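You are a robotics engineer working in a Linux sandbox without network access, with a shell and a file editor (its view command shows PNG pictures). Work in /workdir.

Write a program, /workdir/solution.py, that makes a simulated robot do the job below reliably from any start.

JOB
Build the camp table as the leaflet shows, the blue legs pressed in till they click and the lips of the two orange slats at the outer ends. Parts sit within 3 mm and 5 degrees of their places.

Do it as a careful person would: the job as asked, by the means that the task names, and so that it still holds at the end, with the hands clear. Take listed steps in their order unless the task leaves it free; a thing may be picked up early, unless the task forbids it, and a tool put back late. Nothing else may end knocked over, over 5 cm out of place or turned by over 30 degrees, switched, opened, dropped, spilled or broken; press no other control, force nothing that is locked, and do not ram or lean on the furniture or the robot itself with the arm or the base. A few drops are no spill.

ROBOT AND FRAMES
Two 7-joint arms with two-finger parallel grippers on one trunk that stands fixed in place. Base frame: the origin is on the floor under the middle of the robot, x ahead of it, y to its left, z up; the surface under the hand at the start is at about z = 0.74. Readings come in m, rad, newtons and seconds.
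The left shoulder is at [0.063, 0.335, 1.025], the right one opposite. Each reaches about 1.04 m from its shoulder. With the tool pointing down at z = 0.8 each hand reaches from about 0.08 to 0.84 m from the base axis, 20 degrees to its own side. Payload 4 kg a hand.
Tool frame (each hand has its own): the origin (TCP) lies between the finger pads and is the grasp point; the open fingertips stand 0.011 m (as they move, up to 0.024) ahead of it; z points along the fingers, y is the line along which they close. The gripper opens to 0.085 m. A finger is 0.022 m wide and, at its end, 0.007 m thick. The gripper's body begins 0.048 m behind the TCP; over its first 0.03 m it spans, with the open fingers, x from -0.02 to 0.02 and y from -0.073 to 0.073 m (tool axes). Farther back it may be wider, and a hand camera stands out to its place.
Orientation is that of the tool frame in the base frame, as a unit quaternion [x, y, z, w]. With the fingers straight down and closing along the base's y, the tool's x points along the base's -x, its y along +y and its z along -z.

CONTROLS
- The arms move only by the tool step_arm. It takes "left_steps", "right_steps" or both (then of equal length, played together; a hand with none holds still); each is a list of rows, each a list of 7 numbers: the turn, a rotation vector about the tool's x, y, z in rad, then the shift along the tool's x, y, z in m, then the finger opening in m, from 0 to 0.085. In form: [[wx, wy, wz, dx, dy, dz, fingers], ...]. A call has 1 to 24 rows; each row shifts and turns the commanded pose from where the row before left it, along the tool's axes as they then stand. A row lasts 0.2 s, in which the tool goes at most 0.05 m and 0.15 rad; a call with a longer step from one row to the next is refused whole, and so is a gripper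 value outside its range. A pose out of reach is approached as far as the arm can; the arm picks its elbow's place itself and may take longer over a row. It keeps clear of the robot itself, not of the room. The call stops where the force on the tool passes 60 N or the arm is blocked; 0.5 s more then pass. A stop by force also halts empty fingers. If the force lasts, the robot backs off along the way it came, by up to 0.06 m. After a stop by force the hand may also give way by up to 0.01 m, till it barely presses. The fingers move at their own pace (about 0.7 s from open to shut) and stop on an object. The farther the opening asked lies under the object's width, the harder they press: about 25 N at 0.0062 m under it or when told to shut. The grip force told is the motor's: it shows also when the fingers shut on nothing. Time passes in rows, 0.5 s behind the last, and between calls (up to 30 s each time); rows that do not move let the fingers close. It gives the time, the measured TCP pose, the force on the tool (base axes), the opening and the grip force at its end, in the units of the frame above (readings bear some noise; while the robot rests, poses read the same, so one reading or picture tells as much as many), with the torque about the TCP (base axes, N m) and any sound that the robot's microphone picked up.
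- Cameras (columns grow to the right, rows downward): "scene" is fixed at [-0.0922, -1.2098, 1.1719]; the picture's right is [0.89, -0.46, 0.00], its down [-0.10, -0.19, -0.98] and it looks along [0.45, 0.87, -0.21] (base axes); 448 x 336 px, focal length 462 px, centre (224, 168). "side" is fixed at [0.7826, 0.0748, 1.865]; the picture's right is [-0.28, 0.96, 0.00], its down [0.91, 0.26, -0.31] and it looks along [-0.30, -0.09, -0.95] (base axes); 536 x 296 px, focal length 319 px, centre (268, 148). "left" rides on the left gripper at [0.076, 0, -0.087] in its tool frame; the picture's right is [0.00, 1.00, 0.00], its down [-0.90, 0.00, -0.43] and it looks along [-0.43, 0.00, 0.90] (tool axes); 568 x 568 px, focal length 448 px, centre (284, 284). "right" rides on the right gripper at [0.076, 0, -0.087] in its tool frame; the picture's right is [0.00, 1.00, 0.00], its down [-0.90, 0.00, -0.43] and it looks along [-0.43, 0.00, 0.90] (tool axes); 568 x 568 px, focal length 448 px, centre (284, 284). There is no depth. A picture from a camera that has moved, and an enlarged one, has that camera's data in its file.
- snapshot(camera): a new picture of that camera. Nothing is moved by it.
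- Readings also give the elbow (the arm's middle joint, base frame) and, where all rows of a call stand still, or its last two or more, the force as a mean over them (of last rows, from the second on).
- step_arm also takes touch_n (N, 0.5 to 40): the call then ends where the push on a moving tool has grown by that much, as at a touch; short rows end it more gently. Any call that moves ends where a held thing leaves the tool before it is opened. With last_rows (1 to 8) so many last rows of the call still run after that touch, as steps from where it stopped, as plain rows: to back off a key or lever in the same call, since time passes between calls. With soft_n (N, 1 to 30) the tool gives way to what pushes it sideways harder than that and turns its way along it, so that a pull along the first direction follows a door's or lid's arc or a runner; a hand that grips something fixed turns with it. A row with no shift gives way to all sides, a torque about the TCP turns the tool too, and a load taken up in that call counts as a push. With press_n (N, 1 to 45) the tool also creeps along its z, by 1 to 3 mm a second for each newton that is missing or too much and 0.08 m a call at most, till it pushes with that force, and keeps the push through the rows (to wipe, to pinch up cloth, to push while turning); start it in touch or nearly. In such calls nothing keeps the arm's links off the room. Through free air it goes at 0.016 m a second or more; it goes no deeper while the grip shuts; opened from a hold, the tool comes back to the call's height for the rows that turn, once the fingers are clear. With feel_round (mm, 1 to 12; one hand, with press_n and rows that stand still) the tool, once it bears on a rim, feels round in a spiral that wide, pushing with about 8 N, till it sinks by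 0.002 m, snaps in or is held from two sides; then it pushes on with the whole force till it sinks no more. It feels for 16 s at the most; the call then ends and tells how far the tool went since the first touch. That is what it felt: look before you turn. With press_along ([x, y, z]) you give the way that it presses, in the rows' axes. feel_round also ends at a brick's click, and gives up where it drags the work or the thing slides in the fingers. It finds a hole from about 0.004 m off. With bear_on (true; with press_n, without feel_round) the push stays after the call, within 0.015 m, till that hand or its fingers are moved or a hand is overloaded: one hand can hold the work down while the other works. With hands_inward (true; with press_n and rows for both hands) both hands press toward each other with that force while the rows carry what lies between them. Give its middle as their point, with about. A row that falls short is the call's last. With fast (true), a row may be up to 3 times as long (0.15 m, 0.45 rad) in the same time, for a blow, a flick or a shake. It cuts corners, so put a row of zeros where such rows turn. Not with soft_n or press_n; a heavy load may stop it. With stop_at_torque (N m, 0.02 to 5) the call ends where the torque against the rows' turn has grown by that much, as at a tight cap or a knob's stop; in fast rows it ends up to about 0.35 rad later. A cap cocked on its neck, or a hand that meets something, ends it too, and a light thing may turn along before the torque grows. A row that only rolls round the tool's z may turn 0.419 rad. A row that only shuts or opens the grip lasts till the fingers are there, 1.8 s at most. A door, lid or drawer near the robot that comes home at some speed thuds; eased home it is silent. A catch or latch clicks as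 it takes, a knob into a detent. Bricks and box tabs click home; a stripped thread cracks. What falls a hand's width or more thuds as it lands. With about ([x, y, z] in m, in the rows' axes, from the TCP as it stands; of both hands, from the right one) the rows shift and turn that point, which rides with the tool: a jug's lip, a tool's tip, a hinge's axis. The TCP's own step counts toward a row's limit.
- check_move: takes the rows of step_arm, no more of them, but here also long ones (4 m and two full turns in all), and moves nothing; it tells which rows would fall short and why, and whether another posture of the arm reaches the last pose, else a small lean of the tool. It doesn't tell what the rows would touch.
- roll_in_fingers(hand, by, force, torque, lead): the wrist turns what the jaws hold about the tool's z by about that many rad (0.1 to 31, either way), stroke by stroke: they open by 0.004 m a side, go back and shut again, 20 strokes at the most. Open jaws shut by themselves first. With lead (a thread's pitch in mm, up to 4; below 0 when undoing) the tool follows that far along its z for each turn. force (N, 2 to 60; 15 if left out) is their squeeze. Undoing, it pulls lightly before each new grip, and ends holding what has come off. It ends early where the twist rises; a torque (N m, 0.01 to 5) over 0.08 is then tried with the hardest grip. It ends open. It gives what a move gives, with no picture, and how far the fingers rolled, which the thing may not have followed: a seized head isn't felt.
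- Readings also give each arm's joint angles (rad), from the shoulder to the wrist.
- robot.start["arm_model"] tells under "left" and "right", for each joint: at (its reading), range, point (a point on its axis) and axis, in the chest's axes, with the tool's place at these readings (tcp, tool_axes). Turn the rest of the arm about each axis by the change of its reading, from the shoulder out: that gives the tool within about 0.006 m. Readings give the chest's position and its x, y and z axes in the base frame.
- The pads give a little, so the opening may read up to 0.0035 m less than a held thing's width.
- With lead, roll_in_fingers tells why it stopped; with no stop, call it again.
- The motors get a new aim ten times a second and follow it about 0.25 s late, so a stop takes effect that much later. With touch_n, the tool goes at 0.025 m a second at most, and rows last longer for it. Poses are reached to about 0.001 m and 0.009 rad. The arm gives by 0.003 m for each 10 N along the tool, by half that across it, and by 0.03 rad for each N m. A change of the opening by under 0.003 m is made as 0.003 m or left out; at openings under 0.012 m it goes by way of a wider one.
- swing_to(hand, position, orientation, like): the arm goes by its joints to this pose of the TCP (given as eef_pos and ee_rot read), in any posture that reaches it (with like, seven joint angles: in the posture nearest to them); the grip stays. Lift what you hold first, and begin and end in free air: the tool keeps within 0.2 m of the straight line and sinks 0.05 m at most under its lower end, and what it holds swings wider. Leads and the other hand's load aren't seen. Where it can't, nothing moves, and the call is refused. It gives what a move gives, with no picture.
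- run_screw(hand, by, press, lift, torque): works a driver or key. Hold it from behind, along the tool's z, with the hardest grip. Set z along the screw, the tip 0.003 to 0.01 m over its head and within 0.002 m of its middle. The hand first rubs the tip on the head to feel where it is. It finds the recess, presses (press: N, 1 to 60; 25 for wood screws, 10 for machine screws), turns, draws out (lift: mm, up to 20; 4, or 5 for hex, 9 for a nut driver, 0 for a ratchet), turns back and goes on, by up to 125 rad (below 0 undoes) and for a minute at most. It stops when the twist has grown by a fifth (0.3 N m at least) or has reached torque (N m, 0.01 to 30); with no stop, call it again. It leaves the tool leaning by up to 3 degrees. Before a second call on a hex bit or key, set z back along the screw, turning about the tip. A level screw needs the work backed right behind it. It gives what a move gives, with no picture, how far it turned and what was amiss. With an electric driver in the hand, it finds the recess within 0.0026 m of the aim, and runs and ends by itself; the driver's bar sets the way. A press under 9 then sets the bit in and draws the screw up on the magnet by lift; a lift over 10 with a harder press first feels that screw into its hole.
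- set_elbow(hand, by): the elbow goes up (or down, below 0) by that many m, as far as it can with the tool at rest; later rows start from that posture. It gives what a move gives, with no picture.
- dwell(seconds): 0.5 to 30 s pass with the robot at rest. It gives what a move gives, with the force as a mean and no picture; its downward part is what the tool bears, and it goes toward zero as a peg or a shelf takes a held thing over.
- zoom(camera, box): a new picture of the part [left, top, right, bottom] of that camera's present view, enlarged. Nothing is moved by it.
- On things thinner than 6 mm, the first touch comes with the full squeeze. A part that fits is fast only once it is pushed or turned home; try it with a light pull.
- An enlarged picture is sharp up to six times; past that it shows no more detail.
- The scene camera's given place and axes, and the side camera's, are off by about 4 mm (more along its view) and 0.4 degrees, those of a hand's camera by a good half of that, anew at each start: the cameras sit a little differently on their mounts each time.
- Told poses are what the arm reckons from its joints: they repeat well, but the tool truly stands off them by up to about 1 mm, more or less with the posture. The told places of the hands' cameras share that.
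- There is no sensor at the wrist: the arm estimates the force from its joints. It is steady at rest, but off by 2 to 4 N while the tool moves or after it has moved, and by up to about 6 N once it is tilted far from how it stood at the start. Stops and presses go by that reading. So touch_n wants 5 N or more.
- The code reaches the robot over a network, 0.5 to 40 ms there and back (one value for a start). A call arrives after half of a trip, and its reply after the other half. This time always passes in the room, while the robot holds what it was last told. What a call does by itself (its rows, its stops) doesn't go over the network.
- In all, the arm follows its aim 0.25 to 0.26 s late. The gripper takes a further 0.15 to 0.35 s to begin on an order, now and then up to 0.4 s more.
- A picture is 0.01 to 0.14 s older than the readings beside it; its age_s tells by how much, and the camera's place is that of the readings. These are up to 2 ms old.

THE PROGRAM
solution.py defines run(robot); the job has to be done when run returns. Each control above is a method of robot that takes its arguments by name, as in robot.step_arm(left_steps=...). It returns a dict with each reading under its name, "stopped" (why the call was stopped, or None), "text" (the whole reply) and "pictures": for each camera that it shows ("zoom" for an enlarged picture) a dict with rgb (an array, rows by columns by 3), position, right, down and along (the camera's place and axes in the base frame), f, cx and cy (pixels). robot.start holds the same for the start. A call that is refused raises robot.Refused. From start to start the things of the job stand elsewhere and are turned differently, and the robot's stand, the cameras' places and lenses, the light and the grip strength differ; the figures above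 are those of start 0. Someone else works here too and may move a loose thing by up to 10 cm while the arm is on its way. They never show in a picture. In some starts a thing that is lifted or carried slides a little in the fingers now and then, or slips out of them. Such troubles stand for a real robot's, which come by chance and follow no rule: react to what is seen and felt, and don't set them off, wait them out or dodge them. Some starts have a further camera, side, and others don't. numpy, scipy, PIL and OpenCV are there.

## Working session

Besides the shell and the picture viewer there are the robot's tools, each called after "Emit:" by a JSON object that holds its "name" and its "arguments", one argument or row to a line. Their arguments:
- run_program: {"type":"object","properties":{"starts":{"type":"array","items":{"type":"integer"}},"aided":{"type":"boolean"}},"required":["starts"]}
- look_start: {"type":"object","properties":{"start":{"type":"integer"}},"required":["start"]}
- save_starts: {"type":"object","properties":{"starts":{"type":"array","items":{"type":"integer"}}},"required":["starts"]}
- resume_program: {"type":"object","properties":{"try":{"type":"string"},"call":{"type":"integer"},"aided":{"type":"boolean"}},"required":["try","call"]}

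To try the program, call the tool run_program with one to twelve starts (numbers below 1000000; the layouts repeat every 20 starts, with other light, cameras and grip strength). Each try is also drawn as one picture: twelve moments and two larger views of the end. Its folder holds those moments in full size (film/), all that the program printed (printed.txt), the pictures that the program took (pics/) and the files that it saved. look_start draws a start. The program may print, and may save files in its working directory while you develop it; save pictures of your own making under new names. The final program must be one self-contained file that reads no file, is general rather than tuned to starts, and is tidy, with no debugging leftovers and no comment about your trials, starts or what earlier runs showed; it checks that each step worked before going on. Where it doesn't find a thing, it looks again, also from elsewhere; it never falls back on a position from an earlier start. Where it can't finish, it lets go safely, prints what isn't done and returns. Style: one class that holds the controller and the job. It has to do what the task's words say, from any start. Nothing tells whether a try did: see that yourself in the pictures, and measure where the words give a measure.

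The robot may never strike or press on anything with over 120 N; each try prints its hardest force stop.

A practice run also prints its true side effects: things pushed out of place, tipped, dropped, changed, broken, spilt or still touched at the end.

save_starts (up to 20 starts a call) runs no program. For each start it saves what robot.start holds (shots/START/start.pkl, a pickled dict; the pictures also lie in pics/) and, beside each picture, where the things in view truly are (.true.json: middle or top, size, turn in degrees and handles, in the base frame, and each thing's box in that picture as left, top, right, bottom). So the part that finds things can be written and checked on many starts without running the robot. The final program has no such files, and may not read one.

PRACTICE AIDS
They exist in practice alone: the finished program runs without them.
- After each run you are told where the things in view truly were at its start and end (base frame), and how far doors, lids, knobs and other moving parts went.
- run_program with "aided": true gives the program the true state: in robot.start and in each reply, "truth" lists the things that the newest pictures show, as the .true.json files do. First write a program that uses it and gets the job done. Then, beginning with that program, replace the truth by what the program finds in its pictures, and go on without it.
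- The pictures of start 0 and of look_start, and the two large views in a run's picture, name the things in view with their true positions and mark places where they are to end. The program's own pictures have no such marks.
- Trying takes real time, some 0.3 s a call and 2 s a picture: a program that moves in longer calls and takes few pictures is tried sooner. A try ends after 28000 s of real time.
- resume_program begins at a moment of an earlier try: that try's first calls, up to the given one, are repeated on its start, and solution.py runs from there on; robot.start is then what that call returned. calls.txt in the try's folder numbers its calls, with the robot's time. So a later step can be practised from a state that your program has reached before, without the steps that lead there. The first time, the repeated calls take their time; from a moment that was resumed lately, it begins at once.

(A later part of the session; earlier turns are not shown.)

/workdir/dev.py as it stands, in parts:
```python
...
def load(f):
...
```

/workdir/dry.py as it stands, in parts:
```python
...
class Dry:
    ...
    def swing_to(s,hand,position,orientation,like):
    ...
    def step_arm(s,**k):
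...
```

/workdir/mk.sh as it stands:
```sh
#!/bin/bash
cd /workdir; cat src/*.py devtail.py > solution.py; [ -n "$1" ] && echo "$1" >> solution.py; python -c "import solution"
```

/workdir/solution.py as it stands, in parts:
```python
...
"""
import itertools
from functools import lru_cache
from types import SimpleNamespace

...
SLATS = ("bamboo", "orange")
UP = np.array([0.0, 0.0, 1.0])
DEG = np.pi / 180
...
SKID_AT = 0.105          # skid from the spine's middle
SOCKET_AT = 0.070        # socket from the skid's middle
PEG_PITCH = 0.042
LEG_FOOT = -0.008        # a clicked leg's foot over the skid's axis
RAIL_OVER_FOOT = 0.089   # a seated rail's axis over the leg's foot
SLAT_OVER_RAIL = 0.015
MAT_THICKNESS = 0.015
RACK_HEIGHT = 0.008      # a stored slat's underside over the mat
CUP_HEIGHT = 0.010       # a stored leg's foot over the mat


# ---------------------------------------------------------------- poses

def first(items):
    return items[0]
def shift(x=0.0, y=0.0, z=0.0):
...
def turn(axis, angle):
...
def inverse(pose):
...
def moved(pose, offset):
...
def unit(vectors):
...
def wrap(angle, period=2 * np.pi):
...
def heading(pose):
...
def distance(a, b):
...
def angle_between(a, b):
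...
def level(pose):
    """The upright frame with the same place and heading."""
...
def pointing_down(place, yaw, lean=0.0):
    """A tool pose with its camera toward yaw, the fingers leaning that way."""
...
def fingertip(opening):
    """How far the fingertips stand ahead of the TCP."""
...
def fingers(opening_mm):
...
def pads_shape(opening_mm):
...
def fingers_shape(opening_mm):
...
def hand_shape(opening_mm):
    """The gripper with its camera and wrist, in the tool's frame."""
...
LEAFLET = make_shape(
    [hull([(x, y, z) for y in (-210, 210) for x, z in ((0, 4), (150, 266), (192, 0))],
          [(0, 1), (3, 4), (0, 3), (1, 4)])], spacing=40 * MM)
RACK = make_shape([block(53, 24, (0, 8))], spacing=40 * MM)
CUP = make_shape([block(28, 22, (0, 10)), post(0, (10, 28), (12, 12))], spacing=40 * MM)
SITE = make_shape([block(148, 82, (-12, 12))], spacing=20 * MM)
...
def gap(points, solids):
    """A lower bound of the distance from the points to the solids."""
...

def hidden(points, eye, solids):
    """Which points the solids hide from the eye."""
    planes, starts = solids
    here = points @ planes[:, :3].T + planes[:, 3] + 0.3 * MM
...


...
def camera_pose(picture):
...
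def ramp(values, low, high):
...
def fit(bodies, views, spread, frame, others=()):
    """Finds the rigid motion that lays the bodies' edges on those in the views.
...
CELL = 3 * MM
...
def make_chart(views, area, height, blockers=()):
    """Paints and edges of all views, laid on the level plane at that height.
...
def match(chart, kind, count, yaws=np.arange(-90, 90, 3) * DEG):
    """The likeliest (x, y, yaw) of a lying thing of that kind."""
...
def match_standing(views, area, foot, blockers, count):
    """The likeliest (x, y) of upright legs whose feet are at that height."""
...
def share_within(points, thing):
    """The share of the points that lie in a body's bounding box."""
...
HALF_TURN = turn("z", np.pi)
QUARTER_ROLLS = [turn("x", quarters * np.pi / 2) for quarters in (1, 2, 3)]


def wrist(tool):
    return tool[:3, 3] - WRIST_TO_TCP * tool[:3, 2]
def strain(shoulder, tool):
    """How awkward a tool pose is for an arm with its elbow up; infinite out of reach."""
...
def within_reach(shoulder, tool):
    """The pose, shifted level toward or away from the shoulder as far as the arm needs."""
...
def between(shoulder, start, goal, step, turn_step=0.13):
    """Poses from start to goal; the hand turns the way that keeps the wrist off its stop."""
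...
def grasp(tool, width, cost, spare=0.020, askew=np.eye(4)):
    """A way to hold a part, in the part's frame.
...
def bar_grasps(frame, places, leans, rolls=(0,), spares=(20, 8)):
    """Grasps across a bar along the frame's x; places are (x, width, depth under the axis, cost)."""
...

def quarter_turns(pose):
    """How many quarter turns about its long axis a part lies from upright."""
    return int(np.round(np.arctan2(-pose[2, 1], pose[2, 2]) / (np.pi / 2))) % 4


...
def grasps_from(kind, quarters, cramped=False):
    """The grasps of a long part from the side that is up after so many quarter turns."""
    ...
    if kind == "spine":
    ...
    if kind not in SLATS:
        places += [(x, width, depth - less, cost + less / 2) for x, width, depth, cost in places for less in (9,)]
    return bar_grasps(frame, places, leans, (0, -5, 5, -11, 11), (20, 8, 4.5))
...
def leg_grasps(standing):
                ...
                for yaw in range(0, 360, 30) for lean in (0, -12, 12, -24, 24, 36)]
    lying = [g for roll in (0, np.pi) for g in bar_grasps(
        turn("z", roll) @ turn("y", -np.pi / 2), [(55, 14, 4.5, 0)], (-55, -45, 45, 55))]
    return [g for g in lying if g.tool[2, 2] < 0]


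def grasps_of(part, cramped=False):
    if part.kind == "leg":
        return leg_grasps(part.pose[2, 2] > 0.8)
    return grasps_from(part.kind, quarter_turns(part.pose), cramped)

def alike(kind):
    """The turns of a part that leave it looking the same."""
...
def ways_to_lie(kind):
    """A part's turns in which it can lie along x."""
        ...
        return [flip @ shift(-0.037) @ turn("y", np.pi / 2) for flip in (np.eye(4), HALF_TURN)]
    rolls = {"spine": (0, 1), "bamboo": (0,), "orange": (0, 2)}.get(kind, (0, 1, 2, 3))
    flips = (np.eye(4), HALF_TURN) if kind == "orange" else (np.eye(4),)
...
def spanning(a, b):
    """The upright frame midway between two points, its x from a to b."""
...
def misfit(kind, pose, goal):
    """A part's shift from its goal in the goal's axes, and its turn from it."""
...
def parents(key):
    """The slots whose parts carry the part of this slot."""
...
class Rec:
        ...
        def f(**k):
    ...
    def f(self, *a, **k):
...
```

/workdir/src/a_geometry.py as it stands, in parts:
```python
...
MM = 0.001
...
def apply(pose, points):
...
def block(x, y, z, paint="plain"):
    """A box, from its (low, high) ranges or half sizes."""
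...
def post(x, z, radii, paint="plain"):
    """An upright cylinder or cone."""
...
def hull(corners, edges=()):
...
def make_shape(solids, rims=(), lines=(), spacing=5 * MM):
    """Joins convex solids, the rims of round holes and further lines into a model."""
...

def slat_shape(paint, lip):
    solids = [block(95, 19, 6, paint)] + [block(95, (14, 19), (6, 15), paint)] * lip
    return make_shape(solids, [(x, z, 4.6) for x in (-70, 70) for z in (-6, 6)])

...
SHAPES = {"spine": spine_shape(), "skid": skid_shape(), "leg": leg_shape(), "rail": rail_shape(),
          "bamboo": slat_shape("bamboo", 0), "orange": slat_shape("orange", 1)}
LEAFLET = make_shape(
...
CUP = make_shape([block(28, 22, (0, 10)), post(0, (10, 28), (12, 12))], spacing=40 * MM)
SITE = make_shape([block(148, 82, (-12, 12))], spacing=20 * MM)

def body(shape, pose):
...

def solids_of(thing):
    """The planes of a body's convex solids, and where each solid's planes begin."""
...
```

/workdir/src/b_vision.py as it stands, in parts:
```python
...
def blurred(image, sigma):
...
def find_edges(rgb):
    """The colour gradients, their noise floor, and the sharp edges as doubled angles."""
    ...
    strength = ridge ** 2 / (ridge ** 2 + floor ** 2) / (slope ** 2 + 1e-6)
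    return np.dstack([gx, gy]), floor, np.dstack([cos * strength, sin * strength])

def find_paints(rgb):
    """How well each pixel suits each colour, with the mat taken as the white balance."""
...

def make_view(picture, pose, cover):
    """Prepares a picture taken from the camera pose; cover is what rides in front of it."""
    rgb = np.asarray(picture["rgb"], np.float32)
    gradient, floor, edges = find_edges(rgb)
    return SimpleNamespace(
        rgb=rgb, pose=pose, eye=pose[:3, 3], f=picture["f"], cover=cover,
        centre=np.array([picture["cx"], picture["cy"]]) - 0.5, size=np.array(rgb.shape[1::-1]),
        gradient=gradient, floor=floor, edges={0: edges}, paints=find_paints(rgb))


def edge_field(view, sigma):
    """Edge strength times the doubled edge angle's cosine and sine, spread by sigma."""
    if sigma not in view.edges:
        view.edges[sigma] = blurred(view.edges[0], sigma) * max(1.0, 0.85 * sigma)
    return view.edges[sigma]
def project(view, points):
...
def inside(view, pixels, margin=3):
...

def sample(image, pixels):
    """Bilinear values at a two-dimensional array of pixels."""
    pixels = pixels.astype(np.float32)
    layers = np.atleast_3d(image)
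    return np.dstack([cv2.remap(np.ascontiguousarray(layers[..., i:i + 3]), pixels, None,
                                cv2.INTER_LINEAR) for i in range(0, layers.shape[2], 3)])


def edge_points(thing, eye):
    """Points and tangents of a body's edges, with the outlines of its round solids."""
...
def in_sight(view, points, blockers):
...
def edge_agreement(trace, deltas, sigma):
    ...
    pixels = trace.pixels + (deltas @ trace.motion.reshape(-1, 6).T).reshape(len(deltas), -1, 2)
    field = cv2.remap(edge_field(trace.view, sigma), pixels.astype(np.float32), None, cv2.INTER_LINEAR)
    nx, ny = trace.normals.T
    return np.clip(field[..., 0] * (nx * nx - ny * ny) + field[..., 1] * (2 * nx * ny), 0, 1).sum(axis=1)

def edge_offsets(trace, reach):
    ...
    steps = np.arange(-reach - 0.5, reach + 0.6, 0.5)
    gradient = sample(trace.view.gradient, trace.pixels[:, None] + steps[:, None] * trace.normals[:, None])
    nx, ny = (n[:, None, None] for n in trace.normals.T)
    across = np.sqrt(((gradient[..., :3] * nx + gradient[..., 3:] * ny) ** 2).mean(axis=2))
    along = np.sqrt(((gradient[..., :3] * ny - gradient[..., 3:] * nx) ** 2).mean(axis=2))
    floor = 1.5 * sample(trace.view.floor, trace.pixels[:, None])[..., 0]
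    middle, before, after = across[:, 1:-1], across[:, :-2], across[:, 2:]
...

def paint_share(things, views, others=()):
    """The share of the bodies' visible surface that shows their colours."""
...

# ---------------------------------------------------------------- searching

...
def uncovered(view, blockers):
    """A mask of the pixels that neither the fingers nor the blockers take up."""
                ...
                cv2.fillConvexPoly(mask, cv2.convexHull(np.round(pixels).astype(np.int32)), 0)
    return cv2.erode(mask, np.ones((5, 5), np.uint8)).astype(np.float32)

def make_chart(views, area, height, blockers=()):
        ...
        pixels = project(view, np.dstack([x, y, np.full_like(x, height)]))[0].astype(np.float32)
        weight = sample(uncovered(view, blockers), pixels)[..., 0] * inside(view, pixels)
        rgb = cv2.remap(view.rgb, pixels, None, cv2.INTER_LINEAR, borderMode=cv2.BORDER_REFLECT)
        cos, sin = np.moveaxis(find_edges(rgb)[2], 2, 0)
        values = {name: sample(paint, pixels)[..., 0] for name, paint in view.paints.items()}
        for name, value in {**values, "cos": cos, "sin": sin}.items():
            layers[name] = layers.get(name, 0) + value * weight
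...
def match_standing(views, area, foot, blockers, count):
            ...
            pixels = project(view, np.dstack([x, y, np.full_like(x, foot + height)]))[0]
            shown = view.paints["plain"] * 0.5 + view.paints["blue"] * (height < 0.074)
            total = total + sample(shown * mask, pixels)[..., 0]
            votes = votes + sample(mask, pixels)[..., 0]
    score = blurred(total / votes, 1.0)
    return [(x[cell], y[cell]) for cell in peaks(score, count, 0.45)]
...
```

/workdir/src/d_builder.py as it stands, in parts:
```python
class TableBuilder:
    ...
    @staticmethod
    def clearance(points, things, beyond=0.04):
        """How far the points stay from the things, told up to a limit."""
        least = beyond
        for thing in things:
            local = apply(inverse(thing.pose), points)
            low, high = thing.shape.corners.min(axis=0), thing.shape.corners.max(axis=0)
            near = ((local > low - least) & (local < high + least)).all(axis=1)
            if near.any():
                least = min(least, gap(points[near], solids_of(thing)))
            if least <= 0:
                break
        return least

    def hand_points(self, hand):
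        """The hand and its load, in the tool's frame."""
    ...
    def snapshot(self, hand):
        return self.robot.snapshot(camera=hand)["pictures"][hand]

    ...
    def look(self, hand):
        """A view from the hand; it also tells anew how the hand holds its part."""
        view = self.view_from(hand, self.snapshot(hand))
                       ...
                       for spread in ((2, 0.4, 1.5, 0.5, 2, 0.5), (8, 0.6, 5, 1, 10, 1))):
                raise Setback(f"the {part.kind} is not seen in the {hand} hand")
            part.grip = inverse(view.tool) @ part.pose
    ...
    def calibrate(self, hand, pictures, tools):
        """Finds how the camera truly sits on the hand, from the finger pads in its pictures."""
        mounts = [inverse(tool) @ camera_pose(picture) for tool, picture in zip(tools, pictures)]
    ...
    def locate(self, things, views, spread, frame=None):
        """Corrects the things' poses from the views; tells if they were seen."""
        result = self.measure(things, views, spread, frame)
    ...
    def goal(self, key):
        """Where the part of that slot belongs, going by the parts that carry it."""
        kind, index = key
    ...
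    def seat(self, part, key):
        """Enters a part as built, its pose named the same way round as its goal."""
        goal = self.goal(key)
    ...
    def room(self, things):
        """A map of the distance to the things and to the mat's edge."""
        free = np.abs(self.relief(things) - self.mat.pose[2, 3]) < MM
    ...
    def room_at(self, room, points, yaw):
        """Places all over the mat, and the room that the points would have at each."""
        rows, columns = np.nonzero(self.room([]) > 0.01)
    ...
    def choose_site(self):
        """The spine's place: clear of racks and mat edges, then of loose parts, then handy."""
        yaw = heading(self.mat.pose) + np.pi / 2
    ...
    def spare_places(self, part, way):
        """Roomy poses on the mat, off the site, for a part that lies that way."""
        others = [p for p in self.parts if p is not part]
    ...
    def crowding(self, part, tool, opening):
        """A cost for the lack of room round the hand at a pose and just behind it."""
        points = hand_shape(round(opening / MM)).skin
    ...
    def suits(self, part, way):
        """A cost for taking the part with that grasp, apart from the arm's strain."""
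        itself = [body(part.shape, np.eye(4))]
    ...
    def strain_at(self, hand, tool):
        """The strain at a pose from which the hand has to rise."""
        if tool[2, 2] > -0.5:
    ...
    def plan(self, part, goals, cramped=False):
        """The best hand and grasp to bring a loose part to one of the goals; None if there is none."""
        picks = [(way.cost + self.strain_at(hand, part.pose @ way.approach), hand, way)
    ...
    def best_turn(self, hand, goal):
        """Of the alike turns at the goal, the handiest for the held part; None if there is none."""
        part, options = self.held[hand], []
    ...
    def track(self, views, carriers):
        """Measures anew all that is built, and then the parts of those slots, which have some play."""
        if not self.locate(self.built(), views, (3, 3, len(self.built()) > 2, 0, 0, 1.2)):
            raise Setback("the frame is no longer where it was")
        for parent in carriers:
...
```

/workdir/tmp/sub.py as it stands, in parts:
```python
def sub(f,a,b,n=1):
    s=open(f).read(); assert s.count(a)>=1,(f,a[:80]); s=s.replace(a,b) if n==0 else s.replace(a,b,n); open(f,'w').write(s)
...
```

```bash
cd /workdir && mkdir -p old && cp -r src old/src_016 && cat > tmp/e1.py <<'EOF'
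exec(open('/workdir/tmp/sub.py').read())
# ---- geometry
sub(G,'''def slat_shape(paint, lip):
    solids = [block(95, 19, 6, paint)] + [block(95, (14, 19), (6, 15), paint)] * lip
''','''def slat_shape(lip):
    solids = [block(95, 19, 6, "warm")] + [block(95, (14, 19), (6, 15), "warm")] * lip
''')
sub(G,'''"bamboo": slat_shape("bamboo", 0), "orange": slat_shape("orange", 1)}''','''"bamboo": slat_shape(lip=False), "orange": slat_shape(lip=True)}
LEG_TOP = make_shape([post(0, (72, 97), (9, 7))], spacing=40 * MM)
MOUTHS = make_shape([hull(block(82, 12, 12).corners / MM)], [(-70, 12, 8.5), (70, 12, 8.5)], spacing=40 * MM)''')
sub(G,'''SITE = make_shape([block(148, 82, (-12, 12))], spacing=20 * MM)''','''SITE = make_shape([block(148, 82, (-12, 125))], spacing=20 * MM)''')
sub(G,'''def solids_of(thing):''','''def new_part(kind, pose):
    return SimpleNamespace(kind=kind, shape=SHAPES[kind], pose=pose, pressed=False)


def skin_of(thing):
    return apply(thing.pose, thing.shape.skin)


def among(thing, things):
    return any(thing is other for other in things)


def solids_of(thing):''')
# ---- vision
sub(V,'''def make_view(picture, pose, cover):
    """Prepares a picture taken from the camera pose; cover is what rides in front of it."""
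    rgb = np.asarray(picture["rgb"], np.float32)
    gradient, floor, edges = find_edges(rgb)
    return SimpleNamespace(
        rgb=rgb, pose=pose, eye=pose[:3, 3], f=picture["f"], cover=cover,
        centre=np.array([picture["cx"], picture["cy"]]) - 0.5, size=np.array(rgb.shape[1::-1]),
        gradient=gradient, floor=floor, edges={0: edges}, paints=find_paints(rgb))
''','''def packed(image):
    """The image in fixed point, to save memory; sample() reads it."""
    return np.round(np.atleast_3d(image) * 256).astype(np.int16)


def sample(image, pixels):
    """Bilinear values of a packed image at a two-dimensional array of pixels."""
    values = cv2.remap(image, pixels.astype(np.float32), None, cv2.INTER_LINEAR)
    return values * np.float32(1 / 256)


def make_view(picture, pose, cover):
    """Prepares a picture taken from the camera pose; cover is what rides in front of it."""
    rgb = np.asarray(picture["rgb"], np.float32)
    gx, gy, floor, edges = map(packed, find_edges(rgb))
    return SimpleNamespace(
        rgb=rgb.astype(np.uint8), pose=pose, eye=pose[:3, 3], f=picture["f"], cover=cover,
        centre=np.array([picture["cx"], picture["cy"]]) - 0.5, size=np.array(rgb.shape[1::-1]),
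        gradients=(gx, gy), floor=floor, edges={0: edges},
        paints={name: packed(paint) for name, paint in find_paints(rgb).items()})
''')
sub(V,'return np.dstack([gx, gy]), floor,','return gx, gy, floor,')
sub(V,'view.edges[sigma] = blurred(view.edges[0], sigma) * max(1.0, 0.85 * sigma)','view.edges[sigma] = packed(blurred(view.edges[0] * np.float32(max(1.0, 0.85 * sigma) / 256), sigma))')
sub(V,'''def sample(image, pixels):
    """Bilinear values at a two-dimensional array of pixels."""
    pixels = pixels.astype(np.float32)
    layers = np.atleast_3d(image)
    return np.dstack([cv2.remap(np.ascontiguousarray(layers[..., i:i + 3]), pixels, None,
                                cv2.INTER_LINEAR) for i in range(0, layers.shape[2], 3)])


''','')
sub(V,'field = cv2.remap(edge_field(trace.view, sigma), pixels.astype(np.float32), None, cv2.INTER_LINEAR)','field = sample(edge_field(trace.view, sigma), pixels)')
sub(V,'''    nx, ny = trace.normals.T
    return np.clip(''','''    nx, ny = trace.normals.T.astype(np.float32)
    return np.clip(''')
sub(V,'''    gradient = sample(trace.view.gradient, trace.pixels[:, None] + steps[:, None] * trace.normals[:, None])
''','''    pixels = trace.pixels[:, None] + steps[:, None] * trace.normals[:, None]
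    gx, gy = (sample(gradient, pixels) for gradient in trace.view.gradients)
''')
sub(V,'((gradient[..., :3] * nx + gradient[..., 3:] * ny) ** 2)','((gx * nx + gy * ny) ** 2)')
sub(V,'((gradient[..., :3] * ny - gradient[..., 3:] * nx) ** 2)','((gx * ny - gy * nx) ** 2)')
sub(V,'sample(trace.view.floor, trace.pixels[:, None])[..., 0]','sample(trace.view.floor, trace.pixels[:, None])')
s=open(V).read(); a=s.index('def paint_share'); b=s.index('# ---------------------------------------------------------------- searching')
s=s[:a]+'''def paint_share(part, views, others=(), paint=None):
    """The share of a part's visible surface that shows its colour, or that paint."""
    skin = part.shape.skin[:len(part.shape.paint):2]
    within = skin * (0.97, 0.7, 0.8)
    if part.kind == "leg":
        skin = skin[(skin[:, 2] > 0.025) & (skin[:, 2] < 0.07)]
        within, others = skin * (0.4, 0.4, 1), [*others, body(LEG_TOP, part.pose)]
    skin, within, values = apply(part.pose, skin), apply(part.pose, within), []
    for view in views:
        seen = in_sight(view, skin, [part]) & in_sight(view, within, [*others, *view.cover])
        if seen.any():
            pixels = project(view, within[seen])[0]
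            values.append(sample(view.paints[paint or part.shape.paint[0]], pixels[:, None]).ravel())
    return float(np.concatenate(values).mean()) if values else 0.0


'''+s[b:]
open(V,'w').write(s)
sub(V,'return cv2.erode(mask, np.ones((5, 5), np.uint8)).astype(np.float32)','return cv2.erode(mask, np.ones((5, 5), np.uint8))')
sub(V,'weight = sample(uncovered(view, blockers), pixels)[..., 0] * inside(view, pixels)','weight = sample(packed(uncovered(view, blockers)), pixels) * inside(view, pixels)')
sub(V,'''        rgb = cv2.remap(view.rgb, pixels, None, cv2.INTER_LINEAR, borderMode=cv2.BORDER_REFLECT)
        cos, sin = np.moveaxis(find_edges(rgb)[2], 2, 0)
        values = {name: sample(paint, pixels)[..., 0] for name, paint in view.paints.items()}
''','''        rgb = cv2.remap(np.float32(view.rgb), pixels, None, cv2.INTER_LINEAR, borderMode=cv2.BORDER_REFLECT)
        cos, sin = np.moveaxis(find_edges(rgb)[3], 2, 0)
        values = {name: sample(view.paints[name], pixels) for name in ("plain", "mat", "blue", "warm")}
''')
sub(V,'''            shown = view.paints["plain"] * 0.5 + view.paints["blue"] * (height < 0.074)
            total = total + sample(shown * mask, pixels)[..., 0]
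            votes = votes + sample(mask, pixels)[..., 0]
''','''            shown = view.paints["plain"] // 2 + view.paints["blue"] * (height < 0.074)
            total = total + sample(shown * mask[..., None], pixels)
            votes = votes + sample(packed(mask), pixels)
''')
EOF
python tmp/e1.py && cat tmp/d7.py && cat tmp/d9.py | head -40; grep -n "stopped" runs/016_start61/log.txt | head -3; python - <<'EOF'
import pickle
for run in ('016_start61','016_start62','016_start64','016_start66','016_start67'):
    r=pickle.load(open(f'/workdir/runs/{run}/rec.pkl','rb'))
    for i,(n,k,d) in enumerate(r):
        if isinstance(d,dict) and d.get('stopped') and 'touch' not in d['stopped']: print(run,i,d['stopped'][:110], round(d['left_opening']*1000), round(d['right_opening']*1000))
EOF
```

```text
import sys; sys.path.insert(0,"/workdir")
from replay import *
def surveyed(run_):
    d=rundir(run_); m=Mock(d,23); DEV.file=open('/dev/null','w'); DEV.n=0
    b=TableBuilder(Rec(m)); 
    for h in HANDS[::-1]: b.unwind(h)
    b.table=.74
    views=b.survey(b.LOOKOUTS); b.find_mat(views); return b,views
if __name__=='__main__':
    b,views=surveyed('016_start67')
    T=true_parts('x_start67'); L=[t for t in T if t.kind=='leg']
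    print([np.round(np.array(p)*1000) for p in match_standing(views,(.25,.8,-.55,.55),.765,[],10)])
    for t in L:
        for i,v in enumerate(views):
            r=b.measure([t],[v],(3,3,0,0,0,0),t.pose)
            if r.count: print(i,np.round((r.poses[0]-t.pose)[:3,3]*1000,1),r.count,'%.2f %.2f'%(r.share,paint_share([body(t.shape,r.poses[0])],[v])),end=' | ')
        print()
    save([draw(v,L,scale=1) for v in views[:5]],cols=3)
import sys; sys.path.insert(0,"/workdir"); sys.path.insert(0,"/workdir/tmp")
from d7 import *
sk=SHAPES['skid']
M=make_shape([hull(post(s*70,(-12,12),(12,12)).corners/MM) for s in(-1,1)],[(s*70,12,8.5) for s in(-1,1)])
for run_ in sys.argv[1:]:
    b,views=surveyed(run_); T=true_parts('x_start'+run_.split('start')[1]); out=[]
    for t in T:
        if t.kind in SLATS:
            o=[paint_share([body(SHAPES[k],t.pose)],views) for k in SLATS]; out.append('%s %.2f/%.2f'%(t.kind[0],*o))
        if t.kind=='skid' and t.tilt<3:
            r=b.measure([t],views,(3,3,2,1,1,1)); p=r.poses[0]
            out.append('skid %.2f'%fit([body(M,p)],views,(.7,.7,.7,0,0,0),p).share)
    print(run_,' '.join(out))
799: 366     > r 13 [539.2 100.4 976.2|179.8 0.3 -0.6] F [-1.9 -3.2 -0.5] w 0.0 q7 -0.67 stopped in row 13 (right hand): the held thing left the tool; the commanded pose is now the measured one 
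016_start61 366 stopped in row 13 (right hand): the held thing left the tool; the commanded pose is now the measured one 60 0
016_start62 261 stopped in row 6 (right hand): the held thing left the tool; the commanded pose is now the measured one 85 0
016_start66 191 stopped in row 3 (left hand): the force on the tool changed by as much as was asked; the commanded pose now li 18 85
016_start66 270 stopped in row 3 (left hand): the force on the tool changed by as much as was asked; the commanded pose now li 18 85
016_start67 50 stopped in row 8 (left hand): the held thing left the tool; the commanded pose is now the measured one 33 85
016_start67 51 stopped in row 1 (left hand): the held thing left the tool; the commanded pose is now the measured one 0 85
```

```bash
cd /workdir && python - <<'EOF'
import pickle
r=pickle.load(open('/workdir/runs/016_start66/rec.pkl','rb')); print(r[191][2]['stopped'])
for run in ('016_start62','016_start64','016_start66','016_start67'):
    r=pickle.load(open(f'/workdir/runs/{run}/rec.pkl','rb'))
    for i,(n,k,d) in enumerate(r):
        if isinstance(d,dict) and 'out of reach' in d.get('text',''):
            t=d['text']; j=t.index('out of reach'); print(run,i,repr(t[max(0,j-100):j+160])); break
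EOF
rm src/d_builder.py
cat > src/d1_moving.py <<'EOF'


class Setback(Exception):
    """Something is not as expected, so the scene has to be looked over again."""


class TableBuilder:
    """The controller of both arms, and the job."""

    KIT = {"orange": 2, "bamboo": 5, "leg": 4, "rail": 2, "spine": 1, "skid": 2}
    AREA = (0.15, 1.05, -0.72, 0.72)
    LOOKOUTS = [(0.38, -0.24), (0.64, -0.24), (0.64, -0.48), (0.50, -0.40), (0.38, -0.48),
                (0.38, 0.24), (0.38, 0.0), (0.64, 0.0), (0.64, 0.24), (0.51, 0.46)]
    FURTHER_LOOKOUTS = [(0.50, -0.12), (0.74, -0.36), (0.44, -0.32), (0.50, -0.60),
                        (0.50, 0.12), (0.74, 0.12), (0.72, 0.40), (0.36, 0.48)]
    PATIENCE = 7     # setbacks in a row before it gives up

    def __init__(self, robot):
        self.robot = robot
        self.reading = robot.start
        chest = np.array(robot.start["chest position"])
        self.shoulder = {"left": chest + (0.063, 0.335, 0), "right": chest + (0.063, -0.335, 0)}
        self.aim = {hand: self.tool(hand) for hand in HANDS}
        self.opening = dict.fromkeys(HANDS, 0.085)
        self.held = dict.fromkeys(HANDS)
        self.busy = "left"
        self.told_mount, self.mount = {}, {}
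        self.table = self.mat = self.site = None
        self.parts, self.fixtures, self.decoys = [], [], []
        self.slots = dict.fromkeys(
            [SPINE, *SKIDS] + [("leg", (side, end)) for side in (1, -1) for end in (1, -1)] + RAILS
            + [("bamboo", peg) for peg in (0, 1, 2, -1, -2)] + [("orange", 3), ("orange", -3)])

    # ------------------------------------------------------------ moving

    def tool(self, hand):
        pose = shift(*self.reading[hand + "_eef_pos"])
        pose[:3, :3] = Rotation.from_quat(self.reading[hand + "_ee_rot"]).as_matrix()
        return pose

    def force(self, hand):
        return np.array(self.reading[hand + "_contact_force"])

    def is_at(self, hand, goal):
        return distance(self.tool(hand), goal) < 0.003 and angle_between(self.tool(hand), goal) < 0.025

    def play(self, paths, **guard):
        """Leads the hands along equally long lists of poses; tells if nothing stopped them."""
        self.busy = next(iter(paths))
        for start in range(0, len(paths[self.busy]), 24):
            rows, aims = {hand + "_steps": [] for hand in paths}, dict(self.aim)
            for hand, path in paths.items():
                for pose in path[start:start + 24]:
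                    step, aims[hand] = inverse(aims[hand]) @ pose, pose
                    row = np.r_[Rotation.from_matrix(step[:3, :3]).as_rotvec(), step[:3, 3], self.opening[hand]]
                    rows[hand + "_steps"].append(row.tolist())
            self.reading = self.robot.step_arm(**rows, **guard)
            stopped = self.reading["stopped"]
            cut_short = stopped or "out of reach" in self.reading["text"]
            self.aim = {h: self.tool(h) if cut_short and h in paths else aims[h] for h in HANDS}
            if "left the tool" in str(stopped):
                self.settle(1.0)
            self.check_holds()
            if cut_short:
                return not stopped
        return True

    def settle(self, seconds=0.5):
        self.reading = self.robot.dwell(seconds=seconds)
        self.check_holds()

    def check_holds(self):
        """Keeps the held parts' poses up to date, and notices when one has slipped out."""
        for hand, part in self.held.items():
            if part:
                part.pose = self.tool(hand) @ part.grip
            if part and self.reading[hand + "_opening"] < part.width - 0.005:
                self.held = {h: None if p is part else p for h, p in self.held.items()}
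                self.opening[hand] = part.width + 0.01
                self.forget(part)
                raise Setback(f"the {part.kind} left the {hand} hand")

    def move(self, hand, goal, step=0.045, **guard):
        return self.play({hand: between(self.shoulder[hand], self.aim[hand], goal, step)}, **guard)

    def follow(self, hand, path):
        """A move through free air, which has to arrive."""
        goal = path[-1]
        for _ in range(3):
            if not self.play({hand: path}):
                break
            if not self.is_at(hand, goal):
                self.settle()
            if self.is_at(hand, goal):
                return
            if np.linalg.norm(self.force(hand)) > 12:
                break
            self.aim[hand] = self.tool(hand)
            path = between(self.shoulder[hand], self.aim[hand], goal, 0.02)
        raise Setback(f"the {hand} hand did not get through")

    def glide(self, hand, goal, step=0.045):
        self.follow(hand, between(self.shoulder[hand], self.aim[hand], goal, step))

    def back_off(self, hand, length, step=0.045):
        """Draws the hand back along its fingers."""
        self.glide(hand, within_reach(self.shoulder[hand], self.aim[hand] @ shift(z=-length)), step)

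    def set_fingers(self, hand, opening):
        self.opening[hand] = float(np.clip(opening, 0, 0.085))
        self.play({hand: [self.aim[hand]]})

    def relax(self, hand, direction):
        """Takes back the part of the command that only presses along the direction."""
        lag = (self.tool(hand) - self.aim[hand])[:3, 3] @ direction
        self.move(hand, moved(self.aim[hand], lag * direction), 0.01)

    def bear_down(self, hand, newtons, until_click=False):
        """Presses straight down in small steps; tells if a click was heard."""
        clicked = self.heard_click()
        for _ in range(16):
            missing = newtons - self.force(hand)[2]
            if missing < 1.5 or (clicked and until_click):
                break
            moving = self.move(hand, moved(self.aim[hand], -np.clip(missing / 2, 2, 4) * MM * UP))
            clicked |= self.heard_click()
            if not moving:
                break
        return clicked

    def heard_click(self):
        return any(word in str(self.reading.get("heard")) for word in ("snap", "click"))

    def raise_elbow(self, hand):
        """Undoes the elbow's drift to the side, where it would be in the way."""
        out = unit(wrist(self.tool(hand)) - self.shoulder[hand])
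        elbow = self.reading[hand + "_elbow"] - self.shoulder[hand]
        if unit(elbow - (elbow @ out) * out) @ unit(UP - out[2] * out) < np.cos(35 * DEG):
            with suppress(self.robot.Refused):
                self.reading = self.robot.set_elbow(hand=hand, by=0.3)
            if not self.is_at(hand, self.aim[hand]):
                self.aim[hand] = self.tool(hand)
            self.check_holds()

    def unwind(self, hand):
        """Swings the arm into the elbow-up posture that all other moves start from."""
        for x, z in ((0.42, 1.10), (0.48, 1.05), (0.38, 1.15)):
            goal = pointing_down((x, self.shoulder[hand][1], z), 0)
            with suppress(self.robot.Refused):
                self.reading = self.robot.swing_to(
                    hand=hand, position=goal[:3, 3].tolist(), like=[0, 0.2, 0, 1.6, 0, 1.3, 0],
                    orientation=Rotation.from_matrix(goal[:3, :3]).as_quat().tolist())
                self.aim[hand] = goal if self.is_at(hand, goal) else self.tool(hand)
                return

    # ------------------------------------------------------------ room to move

    def width_mm(self, hand):
        return int(round(self.reading[hand + "_opening"] / MM))

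    def obstacles(self, hand):
        """Everything the hand has to keep clear of."""
        other = HANDS[hand == "left"]
        things = [part for part in self.parts if part is not self.held[hand]]
        return things + self.fixtures + [body(hand_shape(self.width_mm(other)), self.aim[other])]

    def hand_points(self, hand):
        """The hand and its load, in the tool's frame."""
        part = self.held[hand]
        if part:
            return np.vstack([hand_shape(self.width_mm(hand)).skin, apply(part.grip, part.shape.skin)])
        return hand_shape(max(self.width_mm(hand), round(self.opening[hand] / MM))).skin

    def route(self, hand, goal):
        """Poses over the hand and over the goal, as low as leaves a clear way between them."""
        shoulder, start = self.shoulder[hand], self.aim[hand]
        points, things = self.hand_points(hand), self.obstacles(hand)
        ends = min(clearance(apply(pose, points), things) for pose in (start, goal))
        routes = []
        for height, back in itertools.product(np.arange(min(start[2, 3], goal[2, 3], 1.12), 1.13, 0.02), (0, 0.08)):
            vias = [within_reach(shoulder, moved(pose, (-back, 0, max(0, height - pose[2, 3]))))
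                    for pose in (start, goal)]
            across = between(shoulder, *vias, 0.02, 0.1)
            upright = between(shoulder, start, vias[0], 0.02) + between(shoulder, vias[1], goal, 0.02)
            margin = min(clearance(apply(pose, points), things) - need
                         for poses, need in ((across, 0.018), (upright, min(ends, 0.008) - 0.001))
                         for pose in poses)
            if margin >= 0:
                return vias
            routes.append((margin, vias))
        return max(routes, key=first)[1]

    def travel(self, hand, goal):
        """Takes the hand to a pose in free air, over whatever stands in between."""
        self.raise_elbow(hand)
        shoulder, (raised, above) = self.shoulder[hand], self.route(hand, goal)
        path = between(shoulder, raised, above, 0.04)
        if distance(self.aim[hand], raised) > MM:
            path = between(shoulder, self.aim[hand], raised, 0.04) + [raised] + path
        self.follow(hand, path)
        if distance(above, goal) > 0:
            self.glide(hand, goal, 0.03)

    def park(self, hand):
        side = np.sign(self.shoulder[hand][1])
        rest = pointing_down((0.36, side * 0.52, 1.02), side * 0.3)
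        if distance(self.aim[hand], rest) > 0.02:
            self.travel(hand, rest)
            self.raise_elbow(hand)

    def make_way_for(self, hand):
        self.park(HANDS[hand == "left"])

    def withdraw(self):
        """Raises both hands off whatever they touch."""
        for hand in sorted(HANDS, key=lambda h: h == self.busy):
            self.aim[hand] = self.tool(hand)
            if self.aim[hand][2, 3] < self.table + 0.26:
                self.set_fingers(hand, self.opening[hand])
                self.move(hand, within_reach(self.shoulder[hand], moved(self.aim[hand], 0.04 * UP)), 0.015)
EOF
cat > src/d2_looking.py <<'EOF'

    # ------------------------------------------------------------ looking

    def snapshot(self, hand):
        self.settle()
        return self.robot.snapshot(camera=hand)["pictures"][hand]

    def view_from(self, hand, picture):
        tool = camera_pose(picture) @ inverse(self.told_mount[hand])
        view = make_view(picture, tool @ self.mount[hand], [body(fingers_shape(self.width_mm(hand)), tool)])
        view.tool = tool
        return view

    def look(self, hand):
        """A view from the hand; it also tells anew how the hand holds its part."""
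        view = self.view_from(hand, self.snapshot(hand))
        part = self.held[hand]
        if part:
            part.pose = view.tool @ part.grip
            contact = view.tool @ shift(z=0 if part.kind == "leg" else 0.016)
            if not self.locate([part], [view], (2, 0.4, 1.5, 0.5, 2, 0.5), (8, 0.6, 5, 1, 10, 1), frame=contact):
                raise Setback(f"the {part.kind} is not seen in the {hand} hand")
            part.grip = inverse(view.tool) @ part.pose
            view.cover.append(body(part.shape, part.pose))
        return view

    def calibrate(self, hand, pictures, tools):
        """Finds how the camera truly sits on the hand, from the finger pads in its pictures."""
        mounts = [inverse(tool) @ camera_pose(picture) for tool, picture in zip(tools, pictures)]
        told = shift(*np.mean([m[:3, 3] for m in mounts], axis=0))
        told[:3, :3] = Rotation.from_matrix([m[:3, :3] for m in mounts]).mean().as_matrix()
        result = fit([body(pads_shape(self.reading[hand + "_opening"] / MM), np.eye(4))],
                     [make_view(picture, told, []) for picture in pictures],
                     (1.6, 1.6, 2.6, 0.25, 0.25, 0.25), told)
        self.told_mount[hand] = told
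        self.mount[hand] = inverse(result.motion) @ told if result.share > 0.35 else told

    def look_down(self, hand, spots, height):
        """Views straight down from over the spots, with the hand empty."""
        self.make_way_for(hand)
        self.opening[hand] = 0.085
        pictures, tools = [], []
        for x, y in spots:
            for lift in (0, 0.05, 0.1):
                pose = within_reach(self.shoulder[hand], pointing_down((x, y, height + lift), 0, 25 * DEG))
                if clearance(apply(pose, self.hand_points(hand)), self.obstacles(hand)) > 0.03:
                    break
            self.travel(hand, pose)
            pictures.append(self.snapshot(hand))
            tools.append(self.tool(hand))
        if hand not in self.mount:
            self.calibrate(hand, pictures, tools)
        return [self.view_from(hand, picture) for picture in pictures]

    def survey(self, lookouts):
        """Views of the whole table, each hand on its own side."""
        return (self.look_down("right", [spot for spot in lookouts if spot[1] < 0], 1.10)
                + self.look_down("left", [spot for spot in lookouts if spot[1] >= 0], 1.10))

    def look_round(self, pose):
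        """Closer views of one place, from four sides."""
        x, y = pose[:2, 3]
        hand = self.busy if abs(y) < 0.12 else HANDS[int(y < 0)]
        corners = ((-0.11, -0.08), (0.03, -0.08), (0.03, 0.08), (-0.11, 0.08))
        return self.look_down(hand, [(x + dx, y + dy) for dx, dy in corners], self.table + 0.27)

    def measure(self, things, views, *spreads, frame=None):
        """Fits the things as one rigid group; a later, wider spread has to do clearly better."""
        others = [t for t in self.parts + self.fixtures if not among(t, [*things, *self.held.values()])]
        best = None
        for spread in spreads:
            result = fit(things, views, spread, level(things[0].pose) if frame is None else frame, others)
            result.poses = [result.motion @ thing.pose for thing in things]
            result.good = result.count >= 25 and result.share > 0.3
            result.evidence = result.count * (result.share - 0.25)
            if not best or result.evidence > 1.05 * max(best.evidence, 0) + 6:
                best = result
        return best

    def locate(self, things, views, *spreads, frame=None):
        """Corrects the things' poses from the views; tells if they were seen."""
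        result = self.measure(things, views, *spreads, frame=frame)
        if result.good:
            for thing, pose in zip(things, result.poses):
                thing.pose = pose
        return result.good

    def measure_loose(self, part, views, *doubts):
        """Fits a part that stands or lies by itself, and may be off by so many mm."""
        if stands(part):
            return self.measure([part], views, *[(mm, mm, 1.5, 0.8, 0.8, 0) for mm in doubts], frame=part.pose)
        axis = part.pose[:3, 2 if part.kind == "leg" else 0]
        middle = apply(part.pose, np.array([0, 0, 0.04 * (part.kind == "leg")]))
        flat = np.abs(part.pose[2, :3]).max() > np.cos(2 * DEG) and middle[2] < self.mat.pose[2, 3] + 0.022
        spreads = []
        for mm in doubts:
            rise, roll, pitch = (0.4 * mm, 0.5, 0.5) if flat else (mm, 3 + mm, 1 + 0.5 * mm)
            spreads.append((mm, mm, rise, roll * (part.kind != "leg"), pitch, 0.5 * mm))
        return self.measure([part], views, *spreads, frame=spanning(middle - axis, middle + axis))

    def turn_right_side_up(self, skid, views):
        """Tells a flat skid's top from its bottom by the mouths of its sockets."""
        over = turn("x", np.pi)
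        upright = skid.pose if skid.pose[2, 2] > 0 else skid.pose @ over
        if upright[2, 2] > 0.7:
            others = [part for part in self.parts if part is not skid]
            result = fit([body(MOUTHS, upright)], views, (0.7, 0.7, 0.7, 0, 0, 0.2), upright, others)
            if result.count >= 20:
                skid.pose = upright if result.share > 0.22 else upright @ over
EOF
cat > src/d3_finding.py <<'EOF'

    # ------------------------------------------------------------ finding things

    def forget(self, part):
        self.parts = [p for p in self.parts if p is not part]

    def built(self):
        return [part for part in self.slots.values() if part]

    def loose(self, *kinds):
        taken = self.built() + list(self.held.values())
        return [part for part in self.parts if part.kind in kinds and not among(part, taken)]

    def missing(self, *kinds):
        return sum(self.KIT[kind] for kind in kinds) - sum(part.kind in kinds for part in self.parts)

    def find_mat(self, views):
        top = self.table + MAT_THICKNESS
        chart = make_chart(views, self.AREA, top)
        mask = cv2.morphologyEx((chart.layers["mat"] > 0.5).astype(np.uint8), cv2.MORPH_OPEN, np.ones((3, 3)))
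        labels, count = ndimage.label(cv2.morphologyEx(mask, cv2.MORPH_CLOSE, np.ones((7, 7))))
        if not count:
            raise Setback("the mat is not seen")
        rows, columns = np.nonzero(labels == 1 + np.argmax(np.bincount(labels.ravel())[1:]))
        centre, size, angle = cv2.minAreaRect(np.c_[columns, rows].astype(np.float32))
        if size[0] > size[1]:
            size, angle = size[::-1], angle + 90
        pose = shift(*(chart.origin + CELL * np.array(centre)), top) @ turn("z", wrap(angle * DEG, np.pi))
        half = (np.array(size) + 1) * CELL / 2 / MM
        self.mat = body(make_shape([block(*half, (-MAT_THICKNESS / MM, 0))], spacing=1), pose)
        self.mat.pose = fit([self.mat], views, (2, 2, 0, 0, 0, 0.3), pose).motion @ pose

    def find_leaflet(self, views):
        chart = make_chart(views, self.AREA, self.table + 0.01)
        options = []
        for x, y, yaw in match(chart, "leaflet", 5, np.arange(-60, 61, 3) * DEG):
            pose = shift(x, y, self.table) @ turn("z", yaw)
            result = fit([body(LEAFLET, pose)], views, (12, 15, 0, 0, 0, 2), pose)
            if result.share > 0.35 and result.count > 50:
                options.append((result.count * (result.share - 0.25), result.motion @ pose))
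        return body(LEAFLET, max(options, key=first)[1]) if options else None

    def relief(self, things):
        """A height map of the table, the mat and the things."""
        size = [int((high - low) / CELL) for low, high in (self.AREA[2:], self.AREA[:2])]
        heights = np.full(size, self.table, np.float32)
        solids = [apply(thing.pose, corners) for thing in [self.mat, *things] for corners in thing.shape.solids]
        for corners in sorted(solids, key=lambda c: c[:, 2].max()):
            cells = np.round((corners[:, :2] - self.AREA[::2]) / CELL).astype(np.int32)
            cv2.fillConvexPoly(heights, cv2.convexHull(cells), float(corners[:, 2].max()))
        return heights

    def read_map(self, chart, points):
        cells = np.round((points[..., :2] - self.AREA[::2]) / CELL).astype(int)
        return chart[np.clip(cells[..., 1], 0, len(chart) - 1), np.clip(cells[..., 0], 0, chart.shape[1] - 1)]

    def resting(self, kind, frame, way, relief):
        """The pose in which a part, lying that way in the level frame, comes to rest."""
        rolls = [0, -8, 8, -14, 14, -22, 22, -32, 32] if kind in SLATS and self.site is not None else [0]
        pitches = np.r_[-15:16] if self.site is None else np.r_[-40:-15:3, -15:16, 16:41:3]
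        tilts = np.array(list(itertools.product(pitches, rolls)))
        poses = np.tile(np.eye(4), (len(tilts), 1, 1))
        poses[:, :3, :3] = Rotation.from_euler("YX", tilts * DEG).as_matrix()
        poses = frame @ poses @ way
        points = SHAPES[kind].skin @ poses[:, :3, :3].transpose(0, 2, 1) + poses[:, None, :3, 3]
        rises = (self.read_map(relief, points) - points[..., 2]).max(axis=1)
        best = np.argmin(rises + 1e-5 * np.abs(tilts).sum(axis=1))
        return moved(poses[best], rises[best] * UP)

    def candidates(self, kind, views, raised):
        """For each place where a part of that kind may be: the poses it may have there."""
        top, count = self.mat.pose[2, 3], self.missing(*SLATS if kind in SLATS else [kind]) + 3
        corners = apply(self.mat.pose, self.mat.shape.corners)
        low, high = corners.min(axis=0), corners.max(axis=0)
        area = (low[0] - 0.03, high[0] + 0.22, low[1] - 0.12, high[1] + 0.12)
        blockers = self.parts + [f for f in self.fixtures if f.shape is LEAFLET]
        places = []
        if not raised:
            places += [[moved(self.goal(key), lift * UP) for lift in (0, 0.008)]
                       for key in self.ready_slots() if key[0] == kind != "spine"]
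        if kind == "leg" and not raised:
            places += [[shift(x, y, top + foot) for foot in (CUP_HEIGHT, 0)]
                       for x, y in match_standing(views, area, top + CUP_HEIGHT, blockers, count + 4)]
        below = [part for part in self.parts if skin_of(part)[:, 2].max() < top + 2 * raised + 0.005]
        relief = self.relief(below + [f for f in self.fixtures if f.shape is not LEAFLET])
        if kind in SLATS and self.site is None:
            relief += RACK_HEIGHT
        ways = ways_to_lie(kind)
        if self.site is None and kind in SLATS:
            ways = [way for way in ways if way[2, 2] > 0.7]
        chart = make_chart(views, area, top + (0.01 if kind == "leg" else 0.019) + raised, blockers)
        for x, y, yaw in match(chart, kind, count):
            places.append([self.resting(kind, shift(x, y, top) @ turn("z", yaw), way, relief) for way in ways])
        return places

    def weigh(self, part, views):
        """Fits a supposed part and tells how much speaks for it; nothing where it is not there."""
        if paint_share(part, views, self.parts) < 0.25:
            return 0.0
        result = self.measure_loose(part, views, 5)
        part.pose = result.poses[0]
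        paint = paint_share(part, views, self.parts)
        if result.count < 200 or result.share < 0.36 or paint < 0.45:
            return 0.0
        if any(share_within(skin_of(part), decoy) > 0.8 for decoy in self.decoys if decoy.kind == part.kind):
            return 0.0
        if part.kind in SLATS:
            paint = 0.2 + paint_share(part, views, self.parts, part.kind)
        return result.evidence * paint * (1 if part.pose[2, 2] > 0.7 else 0.8)

    def search(self, kind, views, raised):
        """The likeliest part of that kind at each place where one may be, with its weight."""
        found = []
        for poses in self.candidates(kind, views, raised):
            parts = [new_part(kind, pose) for pose in poses]
            found.append(max(((self.weigh(part, views), part) for part in parts), key=first))
        return found

    def find_parts(self, views):
        """Adds the parts that the views show and the model lacks."""
        heights = (0.0,) if self.site is None else (0.0, 0.016, 0.06, 0.10)
        colours_open = all(map(self.missing, SLATS))
        for kind in filter(self.missing, self.KIT):
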